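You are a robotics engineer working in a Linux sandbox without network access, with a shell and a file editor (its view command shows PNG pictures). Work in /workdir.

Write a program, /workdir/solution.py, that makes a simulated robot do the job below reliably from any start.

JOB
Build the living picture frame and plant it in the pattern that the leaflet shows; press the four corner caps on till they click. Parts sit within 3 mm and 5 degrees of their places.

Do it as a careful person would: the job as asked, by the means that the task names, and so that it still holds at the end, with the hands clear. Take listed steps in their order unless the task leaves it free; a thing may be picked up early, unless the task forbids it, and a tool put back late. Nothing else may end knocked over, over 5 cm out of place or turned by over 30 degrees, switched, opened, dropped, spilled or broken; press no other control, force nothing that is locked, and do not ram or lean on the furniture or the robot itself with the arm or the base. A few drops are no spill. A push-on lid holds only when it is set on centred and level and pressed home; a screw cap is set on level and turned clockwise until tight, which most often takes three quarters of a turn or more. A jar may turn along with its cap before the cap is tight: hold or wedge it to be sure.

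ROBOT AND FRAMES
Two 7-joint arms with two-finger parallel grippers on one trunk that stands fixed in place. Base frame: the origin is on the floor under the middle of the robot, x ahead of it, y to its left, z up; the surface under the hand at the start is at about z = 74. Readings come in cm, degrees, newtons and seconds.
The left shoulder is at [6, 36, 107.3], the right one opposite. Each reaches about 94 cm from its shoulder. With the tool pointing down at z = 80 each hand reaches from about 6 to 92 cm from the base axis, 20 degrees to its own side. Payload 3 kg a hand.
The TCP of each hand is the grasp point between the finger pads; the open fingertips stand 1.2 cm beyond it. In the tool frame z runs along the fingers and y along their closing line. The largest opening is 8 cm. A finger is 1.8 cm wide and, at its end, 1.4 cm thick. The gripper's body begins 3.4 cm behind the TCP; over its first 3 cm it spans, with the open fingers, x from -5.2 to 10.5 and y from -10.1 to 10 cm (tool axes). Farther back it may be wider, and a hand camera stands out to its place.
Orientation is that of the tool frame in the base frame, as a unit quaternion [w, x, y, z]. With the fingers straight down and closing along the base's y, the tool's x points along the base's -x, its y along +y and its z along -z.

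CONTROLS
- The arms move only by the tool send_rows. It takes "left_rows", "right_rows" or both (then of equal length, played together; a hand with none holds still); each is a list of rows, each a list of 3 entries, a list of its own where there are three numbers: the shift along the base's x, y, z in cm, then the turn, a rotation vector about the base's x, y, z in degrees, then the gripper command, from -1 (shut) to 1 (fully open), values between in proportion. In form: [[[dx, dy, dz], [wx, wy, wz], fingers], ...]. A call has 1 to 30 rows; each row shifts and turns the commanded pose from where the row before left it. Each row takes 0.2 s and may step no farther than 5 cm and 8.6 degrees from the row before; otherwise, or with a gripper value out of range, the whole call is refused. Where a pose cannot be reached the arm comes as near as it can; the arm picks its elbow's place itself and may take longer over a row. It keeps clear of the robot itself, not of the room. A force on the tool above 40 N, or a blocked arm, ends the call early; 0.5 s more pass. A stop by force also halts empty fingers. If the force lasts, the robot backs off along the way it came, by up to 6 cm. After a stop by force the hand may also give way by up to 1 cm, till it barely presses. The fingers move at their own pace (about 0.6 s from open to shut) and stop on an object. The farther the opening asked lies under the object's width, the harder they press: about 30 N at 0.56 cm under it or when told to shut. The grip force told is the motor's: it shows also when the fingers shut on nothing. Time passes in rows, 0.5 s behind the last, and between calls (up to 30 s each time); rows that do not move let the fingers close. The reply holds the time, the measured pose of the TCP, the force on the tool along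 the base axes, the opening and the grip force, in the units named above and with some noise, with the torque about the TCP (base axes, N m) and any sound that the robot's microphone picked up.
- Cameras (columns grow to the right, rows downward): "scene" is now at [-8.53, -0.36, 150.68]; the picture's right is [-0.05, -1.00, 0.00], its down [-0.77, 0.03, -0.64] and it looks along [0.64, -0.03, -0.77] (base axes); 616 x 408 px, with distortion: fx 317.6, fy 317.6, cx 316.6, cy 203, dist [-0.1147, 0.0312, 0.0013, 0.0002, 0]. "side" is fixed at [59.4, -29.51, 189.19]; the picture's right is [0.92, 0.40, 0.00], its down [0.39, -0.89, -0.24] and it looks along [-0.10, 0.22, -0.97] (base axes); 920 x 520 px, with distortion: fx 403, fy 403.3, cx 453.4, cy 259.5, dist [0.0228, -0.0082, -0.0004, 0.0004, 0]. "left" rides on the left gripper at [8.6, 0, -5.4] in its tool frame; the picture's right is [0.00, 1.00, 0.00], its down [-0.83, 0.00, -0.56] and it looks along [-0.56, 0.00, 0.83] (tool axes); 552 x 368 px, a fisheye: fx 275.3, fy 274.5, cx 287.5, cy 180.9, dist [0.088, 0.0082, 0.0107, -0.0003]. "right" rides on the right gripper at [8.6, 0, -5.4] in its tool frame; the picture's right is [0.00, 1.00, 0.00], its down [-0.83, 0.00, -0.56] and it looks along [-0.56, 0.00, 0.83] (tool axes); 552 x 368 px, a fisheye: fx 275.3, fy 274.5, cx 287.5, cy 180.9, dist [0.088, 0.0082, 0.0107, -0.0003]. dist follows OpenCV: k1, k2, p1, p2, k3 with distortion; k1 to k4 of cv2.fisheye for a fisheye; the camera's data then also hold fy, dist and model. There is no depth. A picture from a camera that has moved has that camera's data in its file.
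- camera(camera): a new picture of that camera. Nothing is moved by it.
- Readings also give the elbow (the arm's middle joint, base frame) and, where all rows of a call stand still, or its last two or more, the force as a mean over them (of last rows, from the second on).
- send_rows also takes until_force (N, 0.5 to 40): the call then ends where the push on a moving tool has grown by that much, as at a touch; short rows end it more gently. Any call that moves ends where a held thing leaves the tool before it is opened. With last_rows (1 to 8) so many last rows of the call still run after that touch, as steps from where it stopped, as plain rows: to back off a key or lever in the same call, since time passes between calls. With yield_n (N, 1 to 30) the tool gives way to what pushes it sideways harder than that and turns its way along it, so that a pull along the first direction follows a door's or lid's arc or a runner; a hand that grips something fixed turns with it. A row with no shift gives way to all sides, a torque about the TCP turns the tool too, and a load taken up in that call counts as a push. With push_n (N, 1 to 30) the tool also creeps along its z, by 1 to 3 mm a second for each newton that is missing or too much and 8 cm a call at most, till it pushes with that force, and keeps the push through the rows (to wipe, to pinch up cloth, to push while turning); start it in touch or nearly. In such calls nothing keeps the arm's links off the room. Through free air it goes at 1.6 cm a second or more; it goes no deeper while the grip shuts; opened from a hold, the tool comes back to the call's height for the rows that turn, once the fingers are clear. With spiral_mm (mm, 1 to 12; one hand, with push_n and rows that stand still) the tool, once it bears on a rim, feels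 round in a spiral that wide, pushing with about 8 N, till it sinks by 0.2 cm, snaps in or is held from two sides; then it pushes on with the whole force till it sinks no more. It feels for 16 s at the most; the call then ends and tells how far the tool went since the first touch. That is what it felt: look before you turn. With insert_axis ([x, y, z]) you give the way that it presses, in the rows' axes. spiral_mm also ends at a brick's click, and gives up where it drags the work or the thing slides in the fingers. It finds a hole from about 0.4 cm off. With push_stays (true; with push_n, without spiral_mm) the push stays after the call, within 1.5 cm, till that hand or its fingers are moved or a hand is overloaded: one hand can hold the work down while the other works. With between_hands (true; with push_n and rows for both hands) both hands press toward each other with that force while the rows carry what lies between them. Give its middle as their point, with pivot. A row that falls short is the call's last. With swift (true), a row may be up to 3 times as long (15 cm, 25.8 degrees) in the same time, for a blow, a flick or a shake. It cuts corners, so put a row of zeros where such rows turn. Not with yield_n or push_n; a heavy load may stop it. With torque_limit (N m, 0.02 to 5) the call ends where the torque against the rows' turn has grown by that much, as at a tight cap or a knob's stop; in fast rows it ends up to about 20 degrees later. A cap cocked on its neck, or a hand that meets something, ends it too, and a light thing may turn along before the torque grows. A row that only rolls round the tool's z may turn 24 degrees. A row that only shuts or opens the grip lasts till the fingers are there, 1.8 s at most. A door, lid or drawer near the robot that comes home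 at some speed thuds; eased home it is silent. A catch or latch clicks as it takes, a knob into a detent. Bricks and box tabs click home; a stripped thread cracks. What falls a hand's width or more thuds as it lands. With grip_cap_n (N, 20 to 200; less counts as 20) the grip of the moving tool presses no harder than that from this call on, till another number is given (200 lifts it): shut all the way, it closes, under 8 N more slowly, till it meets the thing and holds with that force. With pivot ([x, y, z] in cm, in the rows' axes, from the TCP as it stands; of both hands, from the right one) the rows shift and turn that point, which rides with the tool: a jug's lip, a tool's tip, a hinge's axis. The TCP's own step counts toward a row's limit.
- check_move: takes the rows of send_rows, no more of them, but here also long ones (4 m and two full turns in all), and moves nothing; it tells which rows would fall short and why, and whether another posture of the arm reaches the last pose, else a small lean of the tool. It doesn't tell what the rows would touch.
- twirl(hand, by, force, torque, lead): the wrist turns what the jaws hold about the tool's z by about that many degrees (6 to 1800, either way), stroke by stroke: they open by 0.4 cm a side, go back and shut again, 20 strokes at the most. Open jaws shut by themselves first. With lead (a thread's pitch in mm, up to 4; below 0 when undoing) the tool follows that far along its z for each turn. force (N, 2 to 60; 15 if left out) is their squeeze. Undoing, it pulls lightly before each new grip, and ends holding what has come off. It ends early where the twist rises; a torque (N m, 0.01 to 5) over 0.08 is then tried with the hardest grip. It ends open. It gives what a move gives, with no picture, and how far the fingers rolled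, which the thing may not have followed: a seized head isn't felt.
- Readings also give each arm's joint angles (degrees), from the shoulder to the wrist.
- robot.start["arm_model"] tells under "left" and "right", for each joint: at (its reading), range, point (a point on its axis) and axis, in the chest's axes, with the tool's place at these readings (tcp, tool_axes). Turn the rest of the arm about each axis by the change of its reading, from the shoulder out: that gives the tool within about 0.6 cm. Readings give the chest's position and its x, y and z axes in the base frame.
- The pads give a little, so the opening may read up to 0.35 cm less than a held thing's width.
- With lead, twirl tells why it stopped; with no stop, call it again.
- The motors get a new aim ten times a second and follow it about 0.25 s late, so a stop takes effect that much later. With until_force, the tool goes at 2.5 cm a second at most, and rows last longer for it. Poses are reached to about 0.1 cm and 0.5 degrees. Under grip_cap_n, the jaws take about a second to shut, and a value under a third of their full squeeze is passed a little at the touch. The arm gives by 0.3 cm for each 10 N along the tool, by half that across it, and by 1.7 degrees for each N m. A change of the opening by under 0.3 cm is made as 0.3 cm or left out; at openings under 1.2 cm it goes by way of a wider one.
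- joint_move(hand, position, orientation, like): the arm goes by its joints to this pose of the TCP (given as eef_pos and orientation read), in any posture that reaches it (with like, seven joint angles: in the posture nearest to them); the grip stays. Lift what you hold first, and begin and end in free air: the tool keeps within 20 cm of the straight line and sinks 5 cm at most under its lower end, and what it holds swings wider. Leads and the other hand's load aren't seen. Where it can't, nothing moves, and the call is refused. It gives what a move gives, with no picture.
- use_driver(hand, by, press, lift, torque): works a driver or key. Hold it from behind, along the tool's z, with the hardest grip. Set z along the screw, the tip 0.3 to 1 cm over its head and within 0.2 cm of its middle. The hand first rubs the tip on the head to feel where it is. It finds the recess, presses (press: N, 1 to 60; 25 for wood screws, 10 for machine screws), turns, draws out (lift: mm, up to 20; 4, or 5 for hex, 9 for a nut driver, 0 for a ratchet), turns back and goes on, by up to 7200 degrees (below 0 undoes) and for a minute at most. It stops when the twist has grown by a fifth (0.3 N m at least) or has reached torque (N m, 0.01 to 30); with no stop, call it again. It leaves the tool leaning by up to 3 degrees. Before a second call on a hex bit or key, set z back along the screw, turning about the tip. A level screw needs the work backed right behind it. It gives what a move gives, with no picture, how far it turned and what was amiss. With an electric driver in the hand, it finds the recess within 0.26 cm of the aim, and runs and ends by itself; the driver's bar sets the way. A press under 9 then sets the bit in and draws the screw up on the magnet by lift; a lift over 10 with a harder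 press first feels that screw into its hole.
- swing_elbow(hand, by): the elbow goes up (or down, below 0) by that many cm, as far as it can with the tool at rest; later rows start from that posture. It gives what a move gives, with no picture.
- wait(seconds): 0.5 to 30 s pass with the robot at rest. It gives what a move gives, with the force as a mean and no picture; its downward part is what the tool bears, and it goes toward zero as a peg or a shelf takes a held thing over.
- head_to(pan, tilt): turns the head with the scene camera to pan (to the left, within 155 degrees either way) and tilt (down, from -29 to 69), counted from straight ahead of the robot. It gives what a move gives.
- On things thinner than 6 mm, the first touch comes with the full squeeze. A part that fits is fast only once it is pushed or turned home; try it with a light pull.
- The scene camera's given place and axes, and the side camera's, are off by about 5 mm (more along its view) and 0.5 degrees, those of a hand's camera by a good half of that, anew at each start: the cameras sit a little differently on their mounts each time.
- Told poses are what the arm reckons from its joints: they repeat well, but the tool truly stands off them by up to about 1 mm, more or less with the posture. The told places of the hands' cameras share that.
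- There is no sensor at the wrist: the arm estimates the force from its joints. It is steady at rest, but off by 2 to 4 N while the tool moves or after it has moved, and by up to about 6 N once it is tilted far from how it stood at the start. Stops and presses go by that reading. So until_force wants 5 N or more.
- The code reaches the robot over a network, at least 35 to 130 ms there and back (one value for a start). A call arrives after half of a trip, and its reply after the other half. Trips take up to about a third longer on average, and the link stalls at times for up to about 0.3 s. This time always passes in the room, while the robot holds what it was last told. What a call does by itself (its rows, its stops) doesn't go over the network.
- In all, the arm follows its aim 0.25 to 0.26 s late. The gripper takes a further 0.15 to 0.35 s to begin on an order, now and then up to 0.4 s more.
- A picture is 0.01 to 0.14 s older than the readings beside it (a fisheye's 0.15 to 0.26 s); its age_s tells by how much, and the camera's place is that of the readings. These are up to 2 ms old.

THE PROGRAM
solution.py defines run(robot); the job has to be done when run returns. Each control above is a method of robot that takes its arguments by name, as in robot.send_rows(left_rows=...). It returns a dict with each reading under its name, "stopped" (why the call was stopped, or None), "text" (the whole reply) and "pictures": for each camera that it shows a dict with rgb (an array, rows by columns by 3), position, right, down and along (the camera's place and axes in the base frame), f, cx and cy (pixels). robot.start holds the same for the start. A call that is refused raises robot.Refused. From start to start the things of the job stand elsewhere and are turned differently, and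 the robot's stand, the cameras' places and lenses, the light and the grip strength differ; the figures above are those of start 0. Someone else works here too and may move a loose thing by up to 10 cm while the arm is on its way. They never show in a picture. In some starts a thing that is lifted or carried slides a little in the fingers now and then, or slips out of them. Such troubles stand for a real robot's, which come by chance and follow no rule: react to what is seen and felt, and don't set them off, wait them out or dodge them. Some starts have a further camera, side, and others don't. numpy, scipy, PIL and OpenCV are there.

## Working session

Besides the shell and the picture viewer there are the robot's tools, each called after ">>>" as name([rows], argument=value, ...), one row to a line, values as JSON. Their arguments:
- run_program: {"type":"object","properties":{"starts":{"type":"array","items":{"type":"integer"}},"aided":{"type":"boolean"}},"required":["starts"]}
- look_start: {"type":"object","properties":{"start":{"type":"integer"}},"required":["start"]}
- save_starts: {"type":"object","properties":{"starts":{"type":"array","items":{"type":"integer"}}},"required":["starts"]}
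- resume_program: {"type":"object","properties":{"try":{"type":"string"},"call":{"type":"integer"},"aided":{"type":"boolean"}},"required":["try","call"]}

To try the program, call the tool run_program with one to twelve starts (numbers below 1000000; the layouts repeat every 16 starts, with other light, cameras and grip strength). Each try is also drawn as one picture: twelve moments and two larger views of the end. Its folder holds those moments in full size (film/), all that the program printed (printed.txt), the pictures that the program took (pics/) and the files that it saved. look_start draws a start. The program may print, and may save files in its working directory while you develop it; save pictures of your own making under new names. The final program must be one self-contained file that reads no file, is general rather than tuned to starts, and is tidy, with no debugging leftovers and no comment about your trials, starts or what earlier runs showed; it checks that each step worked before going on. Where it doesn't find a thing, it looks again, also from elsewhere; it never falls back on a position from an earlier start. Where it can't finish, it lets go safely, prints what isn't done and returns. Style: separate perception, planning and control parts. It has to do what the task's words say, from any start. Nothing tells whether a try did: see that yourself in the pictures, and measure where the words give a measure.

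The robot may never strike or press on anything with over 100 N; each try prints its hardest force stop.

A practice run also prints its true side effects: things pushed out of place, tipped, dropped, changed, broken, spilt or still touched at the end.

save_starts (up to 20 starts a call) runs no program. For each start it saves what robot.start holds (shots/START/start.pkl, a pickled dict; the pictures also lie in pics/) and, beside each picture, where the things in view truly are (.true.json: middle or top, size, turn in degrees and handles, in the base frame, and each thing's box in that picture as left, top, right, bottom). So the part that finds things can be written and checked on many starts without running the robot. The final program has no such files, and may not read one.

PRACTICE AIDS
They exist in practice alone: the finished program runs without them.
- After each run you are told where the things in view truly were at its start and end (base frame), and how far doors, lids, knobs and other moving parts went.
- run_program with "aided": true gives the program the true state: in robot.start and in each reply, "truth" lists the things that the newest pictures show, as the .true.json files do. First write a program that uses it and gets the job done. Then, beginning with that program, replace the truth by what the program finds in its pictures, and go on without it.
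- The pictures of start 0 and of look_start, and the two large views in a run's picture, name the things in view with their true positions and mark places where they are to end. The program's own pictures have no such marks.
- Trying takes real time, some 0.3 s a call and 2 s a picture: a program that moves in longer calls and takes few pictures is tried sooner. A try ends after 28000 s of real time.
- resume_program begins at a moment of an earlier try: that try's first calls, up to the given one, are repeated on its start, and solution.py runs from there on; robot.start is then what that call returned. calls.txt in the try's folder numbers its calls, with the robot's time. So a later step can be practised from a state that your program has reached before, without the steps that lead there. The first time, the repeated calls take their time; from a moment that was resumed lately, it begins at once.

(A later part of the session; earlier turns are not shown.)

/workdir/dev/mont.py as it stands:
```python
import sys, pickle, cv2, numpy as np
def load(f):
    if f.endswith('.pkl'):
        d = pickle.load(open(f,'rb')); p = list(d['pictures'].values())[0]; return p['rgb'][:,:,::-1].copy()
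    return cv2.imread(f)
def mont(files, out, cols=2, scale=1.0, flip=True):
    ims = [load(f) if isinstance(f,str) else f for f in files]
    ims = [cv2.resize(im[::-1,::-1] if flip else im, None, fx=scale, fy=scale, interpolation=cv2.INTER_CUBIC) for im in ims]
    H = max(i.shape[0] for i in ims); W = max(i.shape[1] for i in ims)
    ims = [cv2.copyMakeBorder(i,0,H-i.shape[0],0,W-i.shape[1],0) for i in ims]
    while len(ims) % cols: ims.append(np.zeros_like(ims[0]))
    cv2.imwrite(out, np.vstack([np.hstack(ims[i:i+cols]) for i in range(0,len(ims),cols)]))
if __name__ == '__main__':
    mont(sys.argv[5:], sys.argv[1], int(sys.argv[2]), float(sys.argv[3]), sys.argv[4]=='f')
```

```bash
cd /workdir; cat src/60_plan.py; cat dev/t8.py dev/env.py dev/build.py
```

```text
# ======================================================================
# Planning
# ======================================================================

HOVER = 6.5             # how far the open hand stays back from a part for the last look
CARRY_LEVEL = 6.8       # of a carried part's lowest point, over the board
PLUG_DROPS = (2.3, 2.8)  # the fingers do not fit into a cell, so a plug is let go this far over its seat
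LEAST_GAP = 0.1
HANDS_APART = 1.0


def tool_attitude(yaw, pitch=0.0):
    return turn(Z, yaw) @ turn(Y, pitch) @ POINTING_DOWN


def raised(poses, height):
    return shift(0, 0, height) @ poses


def drawn_back(poses, length=HOVER):
    return poses @ shift(0, 0, -length)


class Reach:
    """What one arm can do, by a simple model: a sphere for the wrist and a range for the tool's roll."""

    def __init__(self, shoulder):
        self.shoulder, self.side = np.asarray(shoulder, float), np.sign(shoulder[1])

    def yaw_and_roll(self, poses):
        """The tool's yaw, counted so that the arm can follow it, and the roll that it asks of the wrist."""
        out = drawn_back(poses, 20.7)[..., :3, 3] - self.shoulder
        bearing = np.degrees(np.arctan2(out[..., 1], out[..., 0]))
        axes = poses @ POINTING_DOWN.T
        yaw = np.degrees(np.arctan2(axes[..., 1, 0] - axes[..., 0, 1], axes[..., 0, 0] + axes[..., 1, 1]))
        roll = (yaw - bearing + 45 * self.side + 180) % 360 - 180 - 45 * self.side
        return bearing + roll, roll

    def strain(self, poses):
        """A cost for each tool pose, endless where the arm cannot take it."""
        out = drawn_back(poses, 20.7)[..., :3, 3] - self.shoulder
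        axial = (out * poses[..., :3, 2]).sum(-1)
        stretch = np.hypot(axial, np.sqrt((out * out).sum(-1) - axial ** 2) - 8.8)
        roll, tilt = self.yaw_and_roll(poses)[1], angle_between(poses[..., :3, 2], -Z)
        cost = (np.maximum(stretch - 65, 0) / 3.5) ** 2 + (roll / 140) ** 2 + (tilt / 25) ** 2
        return np.where((stretch < 70.8) & (np.abs(roll + 45 * self.side) < 152) & (tilt < 56), cost, np.inf)

    def sweep(self, waypoints):
        """Closely spaced poses along straight lines through the waypoints."""
        yaws = self.yaw_and_roll(np.array(waypoints))[0]
        states = np.array([np.r_[pose[:3, 3], rotation_vector(pose @ inverse(tool_attitude(yaw))), yaw]
                           for pose, yaw in zip(waypoints, yaws)])
        dense = [states[:1]]
        for start, end in zip(states, states[1:]):
            count = int(max(np.linalg.norm((end - start)[:3]), np.linalg.norm((end - start)[3:]) / 3)) + 1
            dense.append(np.linspace(start, end, count + 1)[1:])
        dense = np.concatenate(dense)
        return small_motion(dense[:, :6]) @ tool_attitude(dense[:, 6])


def find_route(reach, start, goal, body, obstacles, inner_x):
    """A free path for the hand and its load: straight, over the top, or round by the robot's side."""
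    top = max(start[2, 3], goal[2, 3])
    for rise, inward in [(None, False), *itertools.product((0, 3, 7), (False, True)), (14, True), (22, False)]:
        via = [] if rise is None else [raised(pose, top + rise - pose[2, 3]) for pose in (start, goal)]
        if inward:
            via[1:1] = [shift(min(inner_x - pose[0, 3], 0), 0, 0) @ pose for pose in via]
        path = reach.sweep([start, *via, goal])
        gaps = body.clearance(obstacles, path, 2.5)
        wanted = np.min([gaps[end] - 0.15 + 0.25 * np.linalg.norm(path[:, :3, 3] - path[end, :3, 3], axis=1)
                         for end in (0, -1)], axis=0)
        strain = reach.strain(path)
        if (gaps >= np.minimum(wanted, 1.0)).all() and (np.isfinite(strain).all() or not np.isfinite(strain[0])):
            return path
    return None


def vantage(reach, target, span, yaw, pitch, obstacles):
    """A tool pose whose camera looks at the target from about this direction and distance, or None."""
    for extra, turned, lowered in sorted(itertools.product((0, 4, 9), (1, 0.6, 0.2), (0, 10, 20, 30, 40)),
                                         key=lambda change: 2 * change[0] + 50 * (1 - change[1]) + change[2]):
        camera = make_pose((tool_attitude(yaw * turned, pitch - lowered) @ CAMERA_MOUNT)[:3, :3], target)
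        pose = drawn_back(camera, span + extra) @ inverse(CAMERA_MOUNT)
        if reach.strain(pose) < 7 and hand_boxes(8.0).clearance(obstacles, pose[None])[0] > 1.5:
            return pose
    return None


@dataclass(eq=False)
class Grips:
    """The ways to hold a part across one of its widths: tool poses in its frame, and what speaks against each."""
    width: float
    tools: np.ndarray
    costs: np.ndarray


@cache
def grips_of(kind):
    closings = [[Y]] if kind is PLUG else [[Y], [Z, -Z]]
    return [grips_across(kind, axes) for axes in closings]


def grips_across(kind, closings):
    width = 2 * kind.half @ np.abs(closings[0])
    count = int((kind.half[0] - 0.9) / 0.7)
    offsets = 0.7 * np.arange(-count, count + 1) if kind.is_slat else np.array([0, -0.35, 0.35]) * kind.half[0]
    tools, costs = [], []
    for closing, lean, (rank, bite) in itertools.product(closings, range(0, 360, 10), enumerate(kind.bites)):
        approach = carry(turn(closing, lean), X)
        if abs(approach[0]) > (0.7 if kind.is_slat else 0.0 if closing[2] else 1.0) + 1e-6:
            continue
        surface = np.min(kind.half / np.maximum(np.abs(approach), 1e-6))
        axes = np.array([np.cross(closing, approach), closing, approach]).T
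        sideways, reluctance = (X, 0.2) if kind.is_slat else (axes[:, 0], 4.0)
        for offset in offsets:
            tools.append(make_pose(axes, offset * sideways + approach * (bite - FINGERTIP - surface)))
            costs.append(0.5 * rank + reluctance * offset ** 2 / kind.half[0])
    tools, costs = np.array(tools), np.array(costs)
    pads = [plane_grid(shift(0, side * (width / 2 - 0.3), 0.3) @ turn(X, 90), 0.8, 0.8, 0.2).reshape(-1, 3)
            for side in (-1, 1)]
    contact = np.min([kind.body.contain(carry(tools, pad).reshape(-1, 3)).reshape(len(tools), -1).mean(1)
                      for pad in pads], axis=0)
    end_unseen = carry(inverse(tools), kind.body.corners().reshape(-1, 3))[..., 0].max(1) > 8.35
    costs += 1.0 - contact / contact.max() + 4.0 * end_unseen
    keep = (contact > 0.3 * contact.max()) & ((PALM + CAMERA_BODY).clearance(kind.solid, tools) > 0.15)
    return Grips(width, tools[keep], costs[keep])


@dataclass(eq=False)
class Leg:
    """One hand's share in moving a part: how it holds the part, and where it takes it."""
    arm: "Arm"
    grasp: np.ndarray
    width: float
    opening: float
    goal: np.ndarray
    cost: float
    skew: float = 0.0

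    def tool_at(self, part):
        return part.pose @ turn(X, self.skew) @ self.grasp


def release_opening(kind, width):
    return width + (0.45 if kind is PLUG else 0.9)


def rate_grips(reach, grips, poses, opening, obstacles):
    """For each pose of a part and each grip, what it costs to have the hand there and to come and go."""
    tools = poses[:, None] @ grips.tools
    stages = (tools, drawn_back(tools), raised(tools, HOVER))
    costs, downward = np.full(tools.shape[:2], np.inf), tools[..., 2, 2] < -0.5
    costs[downward] = np.max([reach.strain(stage[downward]) for stage in stages], axis=0)
    near, hand = obstacles.near(poses[:, :3, 3].mean(0), 45), hand_boxes(opening)
    for stage in stages:
        fit = np.isfinite(costs)
        gaps = hand.clearance(near, stage[fit], 1.0)
        costs[fit] += np.where(gaps > LEAST_GAP, 0.25 / (np.abs(gaps) + 0.15) - 0.25 / 1.15, np.inf)
    return costs


def pick_options(arm, part, grips, obstacles):
    """For each grip: the cost of taking the part so, the twin of its pose that is meant, and the opening.

    A slat at the end of the arm's reach is taken askew; the closing fingers then tip it a little.
    """
    kind = part.kind
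    ways = [(0, 2.2, 0.0), (0, 1.3, 0.4), (0, 0.7, 1.2)]
    if kind.is_slat and np.linalg.norm((part.place - arm.reach.shoulder)[:2]) > 76:
        ways += [(skew, 3.0, abs(skew) / 6) for skew in (-20, -14, -8, 8, 14, 20)]
    skews, margins, _ = np.array(ways).T
    costs = np.concatenate([rate_grips(arm.reach, grips, part.pose @ turn(X, skew) @ kind.twins,
                                       grips.width + margin, obstacles) + extra for skew, margin, extra in ways])
    way, twin = np.divmod(costs.argmin(0), kind.symmetry)
    return costs.min(0) + grips.costs, kind.twins[twin], grips.width + margins[way], skews[way]


def place_options(arm, kind, grips, goals, obstacles):
    """For each grip: the cost of setting the part down so, and the goal that suits it."""
    poses, extras = map(np.array, zip(*goals))
    costs = rate_grips(arm.reach, grips, poses, release_opening(kind, grips.width), obstacles) + extras[:, None]
    return costs.min(0), poses[costs.argmin(0)]


def plan_direct(arms, part, goals, obstacles):
    """The best single leg that takes a part to one of the goals, each a pose with a cost; or None."""
    legs = []
    for arm, grips in itertools.product(arms, grips_of(part.kind)):
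        taking, twins, openings, skews = pick_options(arm, part, grips, obstacles)
        if np.isfinite(taking).any():
            placing, poses = place_options(arm, part.kind, grips, goals, obstacles)
            best = (taking + placing).argmin()
            crossing = np.maximum(-arm.reach.side * part.place[1], 0) / 6
            legs.append(Leg(arm, twins[best] @ grips.tools[best], grips.width, openings[best],
                            poses[best] @ inverse(twins[best]), (taking + placing)[best] + crossing, skews[best]))
    return min((leg for leg in legs if np.isfinite(leg.cost)), key=lambda leg: leg.cost, default=None)


def plan_handover(arms, part, goals, obstacles, meeting):
    """Two legs that roll a slat over by passing it from hand to hand at the meeting point; or None."""
    kind, plans = part.kind, []
    for (giver, taker), (given, taken) in itertools.product((arms, arms[::-1]), itertools.permutations(grips_of(kind))):
        taking, twins, openings, skews = pick_options(giver, part, given, obstacles)
        placing, poses = place_options(taker, kind, taken, goals, obstacles)
        if not (np.isfinite(taking).any() and np.isfinite(placing).any()):
            continue
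        opening = taken.width + 2.2
        for yaw, roll in itertools.product((0, 180), (45, 135, 225, 315)):
            middle = shift(meeting) @ turn(Z, yaw) @ turn(X, roll)
            costs = []
            for arm, grips, cost in ((giver, given, taking), (taker, taken, placing + taken.costs)):
                tools = middle @ grips.tools
                costs.append(cost + np.where(tools[:, 1, 2] * arm.reach.side < 0, arm.reach.strain(tools), np.inf))
            seconds = np.flatnonzero(np.isfinite(costs[1]))
            for first in np.argsort(costs[0])[:min(40, np.isfinite(costs[0]).sum()) * bool(len(seconds))]:
                other = hand_boxes(given.width + 2.2).moved(given.tools[first])
                gaps = hand_boxes(opening).clearance(other, taken.tools[seconds], 3.0)
                totals = costs[0][first] + costs[1][seconds] + np.where(gaps > HANDS_APART, 3.0 - gaps, np.inf)
                second, twin = seconds[totals.argmin()], twins[first]
                plans.append([Leg(giver, twin @ given.tools[first], given.width, openings[first],
                                  middle @ inverse(twin), totals.min(), skews[first]),
                              Leg(taker, twin @ taken.tools[second], taken.width, opening,
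                                  poses[second] @ inverse(twin), 0.0)])
    return min((legs for legs in plans if np.isfinite(legs[0].cost)), key=lambda legs: legs[0].cost, default=None)


def slot_goals(slot, board):
    drops = PLUG_DROPS if slot.kind is PLUG else (0.0,)
    return [(raised(board @ slot.pose @ twin, drop), 2.0 * rank)
            for rank, drop in enumerate(drops) for twin in slot.kind.twins]


def free_spots(scene, part):
    """Poses of the part upright on free places of the mat, those near the board and the robot first."""
    bench, kind, obstacles = scene.bench, part.kind, scene.obstacles(part)
    x0, x1, y0, y1 = np.add(bench.mat, (5, -5, 6, -6))
    spots = np.array([bench.board @ shift(x, y, kind.half[2] - BOARD_THICKNESS) @ turn(Z, yaw)
                      for x in np.arange(x0, x1, 2.0) for y in np.arange(y0, y1, 2.0)
                      for yaw in ((0, 90) if kind.is_slat else (0,))])
    room = Boxes([shift(0, 0, 2.5)], [(kind.half[0] + 1.5, 4.2, 2.2 + kind.half[2])]) if kind.is_slat \
        else Boxes([shift(0, 0, 2.5)], [(kind.half[0] + 2.5, kind.half[0] + 2.5, 2.2 + kind.half[2])])
    spots = spots[room.clearance(obstacles, spots, 0.5) > 0]
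    local = carry(inverse(bench.board), spots[:, :3, 3])
    ends = carry(inverse(bench.board) @ spots, np.array([X, -X]) * kind.half[0])[..., 0]
    order = np.argsort(np.hypot(local[:, 0] + 8, 0.5 * local[:, 1]) + 0.2 * np.abs(spots[:, 1, 3] - part.place[1]))
    chosen = []
    for spot in spots[order][ends[order].min(1) > bench.mat[0] + 1]:
        if len(chosen) < 8 and all(distance(spot, other) > 6 for other in chosen):
            chosen.append(spot)
    return chosen


def resting_goals(bench, part, spot):
    """Ways to leave a part on a spot so that it ends upright, or at least nearer to that."""
    kind = part.kind
    if kind.is_slat:
        rolls = (90, -90) if part.tilt > 135 else (0,)
        attitudes = [(twin @ turn(X, roll), 0.0) for twin in kind.twins for roll in rolls]
    else:
        tilts = (90, 100, 110, 120) if part.tilt > 135 else (0, 10, 20, 30) if part.tilt > 30 else (0,)
        attitudes = [(turn(Z, yaw) @ turn(Y, side * tilt), 0.8 * rank)
                     for yaw in range(0, 360, 45) for rank, tilt in enumerate(tilts) for side in (-1, 1)]
    return [(grounded(bench, kind, spot @ attitude), cost) for attitude, cost in attitudes]


@dataclass(eq=False)
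class Plan:
    """How a part is to be moved: into a slot, or without one to a better place or attitude."""
    part: Part
    legs: list
    slot: Slot = None


def shifting_goals(bench, part, spot):
    """Ways to leave a part on a spot lying as it does now."""
    flat = levelled(bench, part.kind, grounded(bench, part.kind, part.pose))
    attitude = make_pose((part.pose if flat is None else flat)[:3, :3], spot[:3, 3])
    poses = grounded(bench, part.kind, turned_in_place(attitude, turn(Z, np.arange(0, 360, 30))))
    return [(pose, 0.0) for pose in poses if abs(pose[:3, 0] @ spot[:3, 0]) > 0.95 or not part.kind.is_slat]


def plan_next(scene, arms, slots):
    """The next move towards filling one of these slots, or None."""
    bench = scene.bench
    pairs = [(slot, part) for slot in slots for part in scene.loose if slot.takes(part)]
    for slot in slots:
        plans = [Plan(part, [leg], slot) for own, part in pairs if own is slot and part.tilt < 45
                 and (leg := plan_direct(arms, part, slot_goals(slot, bench.board), scene.obstacles(part)))]
        if plans:
            return min(plans, key=lambda plan: plan.legs[0].cost)
    meeting = (np.clip(bench.board[0, 3] - 12, 46, 54), 0.0, bench.board[2, 3] + 15)
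    for slot, part in pairs:
        goals, obstacles = slot_goals(slot, bench.board), scene.obstacles(part)
        rolled = part.kind.is_slat and part.tilt > 45
        if rolled and (legs := plan_handover(arms, part, goals, obstacles, meeting)):
            return Plan(part, legs, slot)
        spots = free_spots(scene, part)
        for spot in (spot for spot in spots if plan_direct(arms, Part(part.kind, spot), goals, obstacles)):
            resting = resting_goals(bench, part, spot)
            if rolled and (legs := plan_handover(arms, part, resting, obstacles, meeting)):
                return Plan(part, legs)
            if not rolled and (leg := plan_direct(arms, part, resting, obstacles)):
                return Plan(part, [leg])
        for spot in spots:
            if distance(spot, part.pose) > 3 and (
                    leg := plan_direct(arms, part, shifting_goals(bench, part, spot), obstacles)):
                return Plan(part, [leg])
    return None


def plan_press(arms, point, obstacles):
    """An arm and a tool pose that set the shut fingertips on this point, or None."""
    poses = np.array([drawn_back(shift(point) @ tool_attitude(yaw, pitch), FINGERTIP + 0.016 * abs(pitch))
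                      for yaw in range(-90, 91, 30) for pitch in (0, -10, -20, -30)])
    gaps = hand_boxes(0.0).clearance(obstacles, raised(poses, 0.6), 1.0)
    costs = np.array([arm.reach.strain(poses) + np.where(gaps > 0.3, 1.0 - gaps, np.inf) for arm in arms])
    arm, pose = np.unravel_index(costs.argmin(), costs.shape)
    return (arms[arm], poses[pose]) if np.isfinite(costs.min()) else None
from env import *
class A:
    def __init__(s,n,y): s.name=n; s.reach=Reach((6,y,107.3))
arms=[A('left',36),A('right',-36)]
PAT=['purple','blue','gold','green','green','gold','blue','purple']
CAPS={1:[(7.5,-44.2),(13.8,-23.6),(-4.6,-43.3),(11.9,-38)],2:[(-.6,-32.1),(-4.3,-16),(4.6,-29.4),(-19.6,-44,90)],3:[(21,-30.6),(2.7,-40),(2.4,-46.3),(-13.9,-44)],5:[(18.8,-28.3),(8.9,-44.9),(12.35,-12.1),(5.7,-41.2)],
 9:[(19.2,-35.9),(15.7,-30),(18.5,-46.5),(-20,-46.2)],11:[(20.5,-42.4),(15.6,-38.4),(4.95,-16.3),(-19,-44,180)],14:[(19.4,-35.9),(16.9,-41.1),(-16,-46.1,90),(11.2,-15)],15:[(8.5,-38.6),(3.8,-37.8),(4.8,-44.5),(-8.8,-43.4)]}
def make(s):
    B=true_board(s); bench=Bench(B); bench.mat=(-21,34.5,-45,45); sc=Scene(bench,PAT)
    for k,p,n,t in true_parts(s):
        if t: p=grounded(bench,k,p@turn(X,90)) if t==90 else raised(p,.2)
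        sc.parts.append(Part(k,p,{'purple':'purple','blue':'blue','golden':'gold','houseleek':'green'}.get(n.split()[0],'')))
        if 'divider' in n: bench.add_stand(sc.parts[-1])
    for c in CAPS.get(s,[(-20,-28),(-19.5,-34),(-19.5,-39),(-19.5,-43)]): sc.parts.append(Part(CAP,grounded(bench,CAP,B@shift(c[0],c[1],0)@turn(Z,20*(len(c)>2))@turn(X,c[2] if len(c)>2 else 0))))
    return sc
def desc(leg,part):
    a,b=leg.tool_at(part),leg.goal@leg.grasp; r=leg.arm.reach
    return f'{leg.arm.name[0]} c{leg.cost:.1f} o{leg.opening:.1f} k{leg.skew:.0f} g{leg.grasp[:3,3].round(1).tolist()} yaw {r.yaw_and_roll(a)[0]:.0f}>{r.yaw_and_roll(b)[0]:.0f} tilt {angle_between(a[:3,2],-Z):.0f}>{angle_between(b[:3,2],-Z):.0f}'
if __name__=='__main__':
  for k in KINDS: print(k.name,[(g.width,len(g.tools)) for g in grips_of(k)])
  for s in [int(a) for a in sys.argv[2:]] or range(16):
    sc=make(s); T=time.time(); n=0
    for step in sc.steps:
        while todo:=[x for x in step if not x.part]:
            t=time.time(); p=plan_next(sc,arms,todo); n+=1
            if p is None or n>40: print(s,'STUCK',todo[0]); break
            odd=not p.slot or len(p.legs)>1 or p.legs[0].cost>5
            if odd or sys.argv[1]=='v': print(s,p.slot or 'stage '+p.part.kind.name+str(p.legs[-1].goal[:2,3]),*[desc(l,p.part) for l in p.legs],'%.1fs'%(time.time()-t))
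            if p.slot: p.slot.part=p.part; p.part.pose=sc.bench.board@p.slot.pose
            else:
                g=p.legs[-1].goal; up=max([*g[:3,:3].T,*-g[:3,:3].T],key=lambda a:a[2]); p.part.pose=grounded(sc.bench,p.part.kind,turned_in_place(g,swing(up,Z)))
    print(s,'moves',n,'%.1fs'%(time.time()-T))
import os
os.environ['OMP_NUM_THREADS']='1'; os.environ['OPENBLAS_NUM_THREADS']='1'
import sys, glob, pickle, json, time
sys.path.insert(0,'/workdir/dev')
for _f in sorted(glob.glob('/workdir/src/*.py')): exec(compile(open(_f).read(), _f, 'exec'), globals())
from mont import mont
np.set_printoptions(precision=2, suppress=True, linewidth=190)
def load_view(f, eyes):
    d = pickle.load(open(f,'rb')); h,p = list(d['pictures'].items())[0]
    if h=='scene': return View(p, eyes.setdefault(h,Eye()))
    return View(p, eyes.setdefault(h,Eye()), d['last'][h+'_eef_pos'], d['last'][h+'_grip_width'])
def truth(s): return json.load(open(f'/workdir/shots/{s%16}/pics/000_scene.true.json'))['things']
def true_board(s):
    c=[t for t in truth(s) if t['name']=='long divider'][0]['centre']; return shift(c[0]+15.5,c[1],76.1)
def draw(view, items, scale=2, blockers=None, gamma=0.75):
    im = cv2.resize((255*(view.rgb[:,:,::-1]/255.)**gamma).astype(np.uint8),None,fx=scale,fy=scale,interpolation=cv2.INTER_CUBIC)
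    for kind,pose in items:
        t = Trace(kind,pose,view,blockers or Boxes())
        for p,o in zip(t.pixels,t.outline): cv2.circle(im,tuple(np.round((p+.5)*scale-.5).astype(int).tolist()),1,(255,0,255) if o else (255,255,0),-1)
    return im
def six(p): return np.r_[p[:3,3], rotation_vector(p)]
STARTS=[17,18,19,20,21,25,27,30,31]
def kind_of(name):
    return LONG_SIDE if name=='long frame side' else SHORT_SIDE if name=='short frame side' else LONG_DIVIDER if name=='long divider' else SHORT_DIVIDER if name=='short divider' else PLUG if 'plug' in name else None
def true_parts(s):
    out=[]
    for t in truth(s):
        k=kind_of(t['name'])
        if k is None: continue
        p=shift(t['centre'])@turn(Z,t['yaw'])
        if k is PLUG: p=p@shift(0,0,1.5-t['size'][2]/2)
        out.append((k,p,t['name'],t['tilt']))
    return out
def calibrated(s):
    cal=pickle.load(open('/workdir/dev/cal.pkl','rb')); eyes={'left':Eye(),'right':Eye()}
    eyes['left'].correction=cal[s,'L'][1]; eyes['right'].correction=cal[s,'R'][1]
    eyes['left'].mat_colour=cal[s,'L'][2]; eyes['right'].mat_colour=cal[s,'R'][2]
    return eyes, cal[s,'R'][0]
PAL=dict(mat=(0,90,0),table=(230,230,230),grey=(130,130,130),red=(0,0,255),pale=(0,170,255),soil=(0,0,0),brass=(255,255,0),gold=(0,255,255),green=(100,255,100),blue=(255,80,0),purple=(255,0,200))
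def classmap(v): return np.uint8(np.clip(sum(v.material(m)[...,None]*PAL[m] for m in MATERIALS),0,255))
def DEBUG(*a): pass
def perr(kind,a,b):
    d=inverse(a)@b; ang=min(np.linalg.norm(rotation_vector(d@t)) for t in kind.twins); return np.r_[b[:3,3]-a[:3,3],ang]
import glob, sys
def source(extra=()):
    return '\n\n'.join(open(f).read() for f in sorted(glob.glob('/workdir/src/*.py')) + list(extra))
if __name__ == '__main__':
    s = source(sys.argv[1:]); compile(s, 'solution.py', 'exec'); open('/workdir/solution.py', 'w').write(s); print(len(s.splitlines()), 'lines')
```

```bash
cd /workdir; cat dev/exlib.py dev/ex4.py dev/ex5.py dev/t1.py dev/t6.py; cat /tmp/bash_jobs.1000/102c96a4b0cc/stdout | head -80; ls runs
```

```text
import numpy as np, pickle, time
from scipy.spatial.transform import Rotation as Rot
DOWN = np.diag([-1.0, 1.0, -1.0])
CAM_P = np.array([8.6, 0, -5.4])
CAM_R = np.array([[0, 1, 0], [-0.8274, 0, -0.5615], [-0.5615, 0, 0.8274]]).T
def rot(axis, deg):
    a = np.array(axis, float); return Rot.from_rotvec(a / np.linalg.norm(a) * np.radians(deg)).as_matrix()
def q2R(q): return Rot.from_quat([q[1], q[2], q[3], q[0]]).as_matrix()
def R2q(R):
    q = Rot.from_matrix(R).as_quat(); return [q[3], q[0], q[1], q[2]]
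def down(yaw=0, pitch=0): return rot([0,0,1], yaw) @ rot([0,1,0], pitch) @ DOWN
class X:
    def __init__(s, robot):
        s.r = robot; s.last = robot.start; s.grip = {h: min(1, s.last[h+'_grip_width']/4-1) for h in ('left','right')}; s.n = 0; s.verbose = False
    def pose(s, h): return np.array(s.last[h+'_eef_pos']), q2R(s.last[h+'_orientation'])
    def rows(s, h, rows, **kw):
        s.last = s.r.send_rows(**{h+'_rows': rows}, **kw); return s.last
    def move(s, h, p, R=None, step=4.0, turn=8.0, grip=None, **kw):
        p0, R0 = s.pose(h)
        if R is None: R = R0
        if grip is not None: s.grip[h] = grip
        d = np.array(p, float) - p0; w = np.degrees(Rot.from_matrix(R @ R0.T).as_rotvec())
        n = max(1, int(np.ceil(max(np.linalg.norm(d)/step, np.linalg.norm(w)/turn))))
        rows = [[(d/n).tolist(), (w/n).tolist(), s.grip[h]]]*n
        for i in range(0, n, 30):
            r = s.rows(h, rows[i:i+30], **kw)
            if r['stopped']: print('STOP', r['stopped']); break
        p1, R1 = s.pose(h)
        if s.verbose or np.linalg.norm(p1-p) > 0.3: print(h, 'moved', np.round(p,2), 'err', np.round(p1-p,3), np.round(np.degrees(Rot.from_matrix(R1@R.T).as_rotvec()),2), 'F', r[h+'_ft_force'], 'w', r[h+'_grip_width'], 'pics', list(r.get('pictures',{})), 't', r['time'])
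        return r
    def width(s, h, w, **kw):
        s.grip[h] = float(np.clip(w/4-1, -1, 1)); r = s.rows(h, [[[0,0,0],[0,0,0],s.grip[h]]], **kw)
        print(h, 'grip', w, r[h+'_grip_width'], r[h+'_grip_force']); return r
    def snap(s, cam, name=None):
        r = s.r.camera(camera=cam); r["last"] = {k: v for k, v in s.last.items() if k != "pictures"}
        pickle.dump(r, open('%s.pkl' % (name or 'snap%03d' % s.n), 'wb')); s.n += 1
        return r['pictures'][cam]
    def look(s, h, target, dist, yaw=0, pitch=0, name=None):
        R = down(yaw, pitch); along = R @ CAM_R[:, 2]
        p = np.array(target) - along*dist - R @ CAM_P
        s.move(h, p, R); return s.snap(h, name)
def run(robot):
    x = X(robot); np.set_printoptions(precision=2, suppress=True, linewidth=200)
    B = np.array([57, -4.5, 76.1])
    def brief(tag, h):
        r = x.last; extra = [l for l in r['text'].split('\n') if not l.startswith(('left_','right_','chest','head','time')) and 'joints allow' not in l]
        print(tag, r[h+'_eef_pos'], 'F', r[h+'_ft_force'], 'w', r[h+'_grip_width'], r[h+'_grip_force'], r['stopped'], extra)
    def fine(h, p, R):
        x.move(h, p, R); x.move(h, p, R)
    def pick(h, p, R, w, **kw):
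        x.move(h, [p[0], p[1], 88], R, grip=w/4-1); fine(h, np.add(p,[0,0,2.5]), R); x.move(h, p, R, step=1); x.width(h, 0, **kw); x.snap(h); x.move(h, [p[0], p[1], 88], R, step=2); brief('picked', h)
    def put(h, p, R, drop, w, f=8):
        x.move(h, [p[0], p[1], 88], R); fine(h, np.add(p,[0,0,drop]), R); x.snap(h)
        n = int(np.ceil((drop+0.3)/0.3))
        x.rows(h, [[[0,0,-(drop+.3)/n],[0,0,0],x.grip[h]]]*n, until_force=f); brief('put %.2f' % p[2], h)
        if w:
            x.width(h, w); x.move(h, [p[0], p[1], 88], R, step=2)
    x.move('left', [50, 35, 100], down())
    h = 'right'
    pick(h, [55,-24,77.9], down(), 4); put(h, B+[6.4,0,3], down(90), 5.6, 3.4)
    pick(h, [55,-29.5,77.9], down(), 4); put(h, B+[-6.4,0,3], down(90), 5.6, 3.4)
    pick(h, [61.5,-40.2,77.9], down(), 4); put(h, B+[0,12.2,3], down(), 3.6, 3.4)
    pick(h, [75.6,-44.7,77.9], down(-2), 4); put(h, B+[0,-12.2,3], down(), 3.6, 3.4)
    pick(h, [60.4,-48.5,76.3], down(), 3.4); put(h, B+[-6.4,-12.2,5.4], down(), 1.6, 0, 8); x.snap(h)
    for k in range(8):
        x.rows(h, [[[0,0,-.1],[0,0,0],x.grip[h]]]); brief(' press', h)
    x.snap(h); x.width(h, 3); x.move(h, B+[-6.4,-12.2,12]); x.snap(h)
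    pick(h, [41.5,-4.5,77.6], down(90), 3); put(h, B+[0,0,2.3], down(90), 4.6, 2)
    for y, k in [(-36, 5.8), (-40.5, 0), (-45, -5.8)]:
        pick(h, [44.5-1.8,y,77.4], down(), 2.2); put(h, B+[-1.8,k,2.5], down(), 4.6, 1.8)
    x.look(h, B, 26, 0, 15)
    x.move(h, [50,-35,100], down()); h = 'left'
    for p, yaw, cell, cy in [([46.5,17.4], 0, [2.9,-8.7], -90), ([46.5,26.2], 0, [2.9,-2.9], -90), ([56.4,15.6], 3, [-2.9,-8.7], -90), ([65.8,14.0], -44, [-2.9,-2.9], 0)]:
        pick(h, p+[78.1], down(yaw), 6, grip_cap_n=20); put(h, B+(cell+[4.6]), down(cy), 3.2, 5.0, 6)
    x.look(h, B+[0,-5,3], 20, 0, 20)
    x.look(h, B+[0,-5,3], 20, -90, 0)
def run(robot):
    x = X(robot); T = robot.start['truth']
    ld = [t for t in T if t['name']=='long divider'][0]['centre']; B = np.array([ld[0]+15.5, ld[1], 76.1])
    ey = []
    def look(h, t, d, yaw, pitch, name):
        R = down(yaw, pitch); x.move(h, B + t - R @ CAM_R[:, 2]*d - R @ CAM_P, R)
        x.last = robot.wait(seconds=0.8); x.snap(h, name); ey.append(x.last['right_elbow'][1]-B[1])
    x.move('left', B+[-8, 36, 26], down())
    for i, (yaw, pitch, d) in enumerate([(0,12,28),(-70,5,25),(0,-15,24),(70,5,25)]):
        look('right', [0,0,0], d, yaw, pitch, 'calR%d' % i)
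    look('right', [17,-14,4], 22, 0, -10, 'leaflet')
    for i, (t, yaw, pitch) in enumerate([([8,-26,0],10,10),([-6,-30,0],0,20),([0,-40,0],15,0),([16,-38,0],0,0)]):
        look('right', t, 32, yaw, pitch, 'surR%d' % i)
    x.move('right', B+[-8, -36, 26], down())
    for i, (yaw, pitch, d) in enumerate([(0,12,28),(70,5,25),(0,-15,24),(-70,5,25)]):
        look('left', [0,0,0], d, yaw, pitch, 'calL%d' % i)
    for i, (t, yaw, pitch) in enumerate([([-6,28,0],0,20),([0,42,0],-15,0),([18,36,0],0,0)]):
        look('left', t, 32, yaw, pitch, 'surL%d' % i)
    print('elbow', np.round(ey[:10]))
from env import *
out={}
for s in range(16):
    d=pickle.load(open(f'shots/{s}/start.pkl','rb')); v=View(d['pictures']['scene'],Eye()); g=spot_board(v)
    print(s, None if g is None else six(inverse(true_board(s))@g)[[0,1,5]], end=' | ')
print()
for s in STARTS:
    eyes={}; d=pickle.load(open(f'shots/{s%16}/start.pkl','rb')); g=spot_board(View(d['pictures']['scene'],Eye())); A=[]
    for h in 'LR':
        V=[load_view(f'runs/008_start{s}/cal{h}{i}.pkl',eyes) for i in range(4)]; t=time.time()
        b=calibrate_on_board(g,V)
        print(s,h,six(inverse(true_board(s))@b),six(V[0].eye.correction),np.array([support(BOARD,b,[v]) for v in V]),V[0].eye.mat_colour,'%.2f'%(time.time()-t))
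        out[s,h]=(b,V[0].eye.correction,V[0].eye.mat_colour)
        A+=V+[load_view(f'runs/008_start{s}/sur{h}{i}.pkl',eyes) for i in range(4 if h=='R' else 3)]
    print('   ',measure_mat(b,A),read_pattern(Bench(b).leaflet,load_view(f'runs/008_start{s}/leaflet.pkl',eyes)))
pickle.dump(out,open('dev/cal.pkl','wb'))
from env import *
def DBG(kind,score,pose,fits,rivals): log.append((kind,score,pose,np.array([f[0] for f in fits]),np.array([r[0] for r in rivals])))
import env; env.DEBUG=DBG
for s in [int(a) for a in sys.argv[1:]] or STARTS:
    eyes,B=calibrated(s); bench=Bench(B); bench.mat=(-21,34.5,-45,45); log=[]; known=[]; t=time.time(); ims=[]
    for h,lo,hi in (('R',(-24,-60),(35,12)),('L',(-24,8),(35,55))):
        V=[load_view(f'runs/008_start{s}/{n}{h}{i}.pkl',eyes) for n,c in (('cal',4),('sur',4 if h=='R' else 3)) for i in range(c)]
        known+=find_parts(bench,V,B[:2,3]+lo,B[:2,3]+hi,known)
        ims+=[draw(v,[(p.kind,p.pose) for p in known],1.5) for v in (V[4],V[-1])]
    print('start',s,'found',len(known),'%.1f s'%(time.time()-t)); T=true_parts(s)
    for kind,score,pose,f,r in log:
        c=[(distance(p,pose),p,tl) for k,p,_,tl in T if k is kind]
        e=''
        if c: d,p,tl=min(c,key=lambda c:c[0]); e=perr(kind,p,pose)
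        if kind is CAP or score<.75 or tl or abs(e[:3]).max()>.2 or e[3]>3:
            print('  ',kind.name,'%.2f'%score,pose[:3,3]-B[:3,3],'tilt %.0f'%angle_between(pose[:3,2],Z),e,tl if c else '',r)
    mont(ims,f'pics/f{s}.png',2,1,True)
002_start1
003_start0
004_start0
005_start0
006_start0
007_start0
008_start17
008_start18
008_start19
008_start20
008_start21
008_start25
008_start27
008_start30
008_start31
```

View /workdir/start0/pics/000_scene.png

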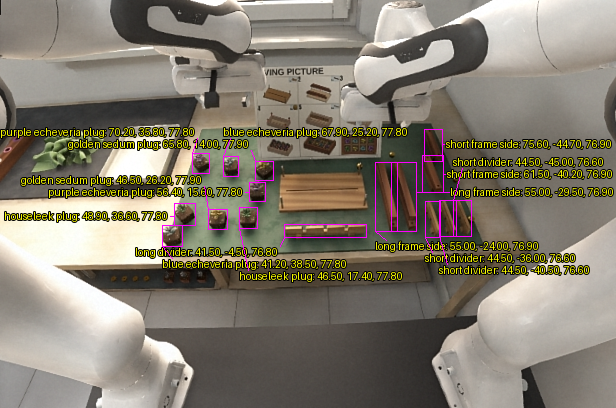

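```bash
cd /workdir; timeout 100 python3 -u dev/t8.py v 2 2>&1 | head -40
```

```text
long side [(np.float64(2.0), 1294), (np.float64(4.0), 2392)]
short side [(np.float64(2.0), 806), (np.float64(4.0), 1400)]
cap [(np.float64(1.7), 312), (np.float64(1.4), 36)]
long divider [(np.float64(0.8), 1150), (np.float64(3.8), 2256)]
short divider [(np.float64(0.8), 637), (np.float64(3.4), 1312)]
plug [(np.float64(4.56), 159)]
2 long side at x 6.4, y 0.0 of the board r c0.8 o4.2 k0 g[-4.9, 0.0, 0.9] yaw -0>90 tilt 0>0 1.9s
2 long side at x -6.4, y 0.0 of the board r c1.2 o4.2 k0 g[-4.9, 0.0, 0.9] yaw 0>90 tilt 0>0 0.8s
2 short side at x 0.0, y 12.2 of the board r c0.5 o4.2 k0 g[-1.6, 0.0, 0.9] yaw -0>0 tilt 10>10 0.7s
2 short side at x 0.0, y -12.2 of the board r c0.5 o4.2 k0 g[-1.4, 0.0, 0.9] yaw -72>0 tilt 0>0 0.3s
2 cap at x 6.4, y 12.2 of the board l c3.0 o3.9 k0 g[0.0, 0.0, 0.8] yaw -90>-15 tilt 0>0 2.9s
2 cap at x 6.4, y -12.2 of the board r c1.1 o3.9 k0 g[-0.0, -0.0, 0.8] yaw 15>30 tilt 0>0 1.6s
2 cap at x -6.4, y 12.2 of the board r c1.1 o3.9 k0 g[-0.0, -0.0, 0.8] yaw 15>45 tilt 0>0 0.9s
2 stage cap[ 54.  -11.5] r c9.1 o3.9 k0 g[0.0, 0.9, 0.2] yaw 110>-90 tilt 10>50 2.6s
2 cap at x -6.4, y -12.2 of the board r c1.4 o3.9 k0 g[0.0, 0.0, 0.8] yaw 30>30 tilt 0>0 1.2s
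2 long divider at x 0.0, y 0.0 of the board l c0.6 o3.0 k0 g[-3.5, 0.0, 0.9] yaw -90>-90 tilt 0>0 0.5s
2 short divider at x 0.0, y 0.0 of the board r c0.5 o3.0 k0 g[2.1, 0.0, 0.9] yaw 0>0 tilt 0>0 1.5s
2 short divider at x 0.0, y 5.8 of the board r c0.5 o3.0 k0 g[-2.1, 0.0, 0.9] yaw 0>0 tilt 0>0 1.0s
2 short divider at x 0.0, y -5.8 of the board r c0.5 o3.0 k0 g[2.1, 0.0, 0.9] yaw 0>0 tilt 0>0 0.4s
2 purple plug at x 2.9, y 8.7 of the board l c1.1 o6.8 k0 g[-0.0, -0.0, 1.6] yaw 49>0 tilt 0>0 0.2s
2 blue plug at x 2.9, y 2.9 of the board l c0.6 o6.8 k0 g[-0.0, -0.0, 1.6] yaw 0>0 tilt 0>0 0.2s
2 gold plug at x 2.9, y -2.9 of the board l c0.7 o6.8 k0 g[0.0, 0.0, 1.6] yaw 36>0 tilt 0>0 0.2s
2 green plug at x 2.9, y -8.7 of the board l c1.2 o6.8 k0 g[-0.0, -0.0, 1.6] yaw 70>-0 tilt 0>0 0.1s
2 green plug at x -2.9, y 8.7 of the board l c1.2 o6.8 k0 g[-0.0, -0.0, 1.6] yaw 86>-0 tilt 0>0 0.1s
2 gold plug at x -2.9, y 2.9 of the board l c0.7 o6.8 k0 g[-0.0, 0.0, 1.6] yaw 17>0 tilt 0>0 0.1s
2 blue plug at x -2.9, y -2.9 of the board l c0.7 o6.8 k0 g[-0.0, 0.0, 1.6] yaw -16>0 tilt 0>0 0.1s
2 purple plug at x -2.9, y -8.7 of the board l c1.2 o6.8 k0 g[0.0, -0.0, 1.6] yaw -50>0 tilt 0>0 0.1s
2 moves 21 17.3s
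```

```bash
cd /workdir; (for s in 3 9 14; do timeout 60 /usr/bin/time -f "%M KB" python3 -u dev/t8.py q $s 2>&1 | grep -v np.float| head -20; done) > /tmp/a.txt & (for s in 6 11 15; do timeout 60 /usr/bin/time -f "%M KB" python3 -u dev/t8.py q $s 2>&1 | grep -v np.float| head -20; done) > /tmp/b.txt; wait; cat /tmp/a.txt /tmp/b.txt
```

```text
timeout: failed to run command ‘/usr/bin/time’: No such file or directory
timeout: failed to run command ‘/usr/bin/time’: No such file or directory
timeout: failed to run command ‘/usr/bin/time’: No such file or directory
timeout: failed to run command ‘/usr/bin/time’: No such file or directory
timeout: failed to run command ‘/usr/bin/time’: No such file or directory
timeout: failed to run command ‘/usr/bin/time’: No such file or directory
```

```bash
cd /workdir; (for s in 3 9 14; do timeout 60 python3 -u dev/t8.py q $s 2>&1 | grep -v np.float| head -20; done) > /tmp/a.txt & (for s in 6 11 15; do timeout 60 python3 -u dev/t8.py q $s 2>&1 | grep -v np.float| head -20; done) > /tmp/b.txt; wait; cat /tmp/a.txt /tmp/b.txt
```

```text
3 short side at x 0.0, y -12.2 of the board r c12.6 o6.2 k0 g[3.5, 1.2, 0.0] yaw 2>-0 tilt 0>45 l c0.0 o4.2 k0 g[-3.0, 0.0, 0.9] yaw -188>-0 tilt 90>10 1.3s
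3 moves 20 15.1s
9 cap at x 6.4, y 12.2 of the board r c8.0 o3.9 k0 g[-0.3, 0.0, 1.2] yaw -0>30 tilt 30>30 0.7s
9 cap at x -6.4, y 12.2 of the board r c7.0 o3.9 k0 g[-0.7, 0.0, 0.9] yaw -0>-15 tilt 20>20 0.3s
9 STUCK cap at x -6.4, y -12.2 of the board
9 moves 20 15.8s
14 short side at x 0.0, y -12.2 of the board r c12.6 o6.2 k0 g[3.5, 1.2, 0.0] yaw 9>-0 tilt 0>45 l c0.0 o4.2 k0 g[-3.0, 0.0, 0.9] yaw -181>0 tilt 90>10 1.2s
14 STUCK cap at x -6.4, y -12.2 of the board
14 moves 20 26.9s
6 moves 20 19.0s
11 stage cap[ 49.  -16.5] r c7.9 o3.9 k0 g[-0.2, -0.1, -0.9] yaw 5>-90 tilt 30>30 2.8s
11 stage cap[ 43.  -14.5] r c1.3 o3.9 k0 g[-0.9, 0.0, -0.2] yaw 94>34 tilt 10>10 22.4s
15 short side at x 0.0, y -12.2 of the board r c6.5 o5.0 k20 g[-1.4, 0.0, 0.9] yaw -94>0 tilt 20>0 0.2s
15 purple plug at x -2.9, y -8.7 of the board l c6.3 o6.8 k0 g[-0.0, -0.2, 1.9] yaw 43>-0 tilt 30>30 0.0s
15 moves 20 10.7s
```

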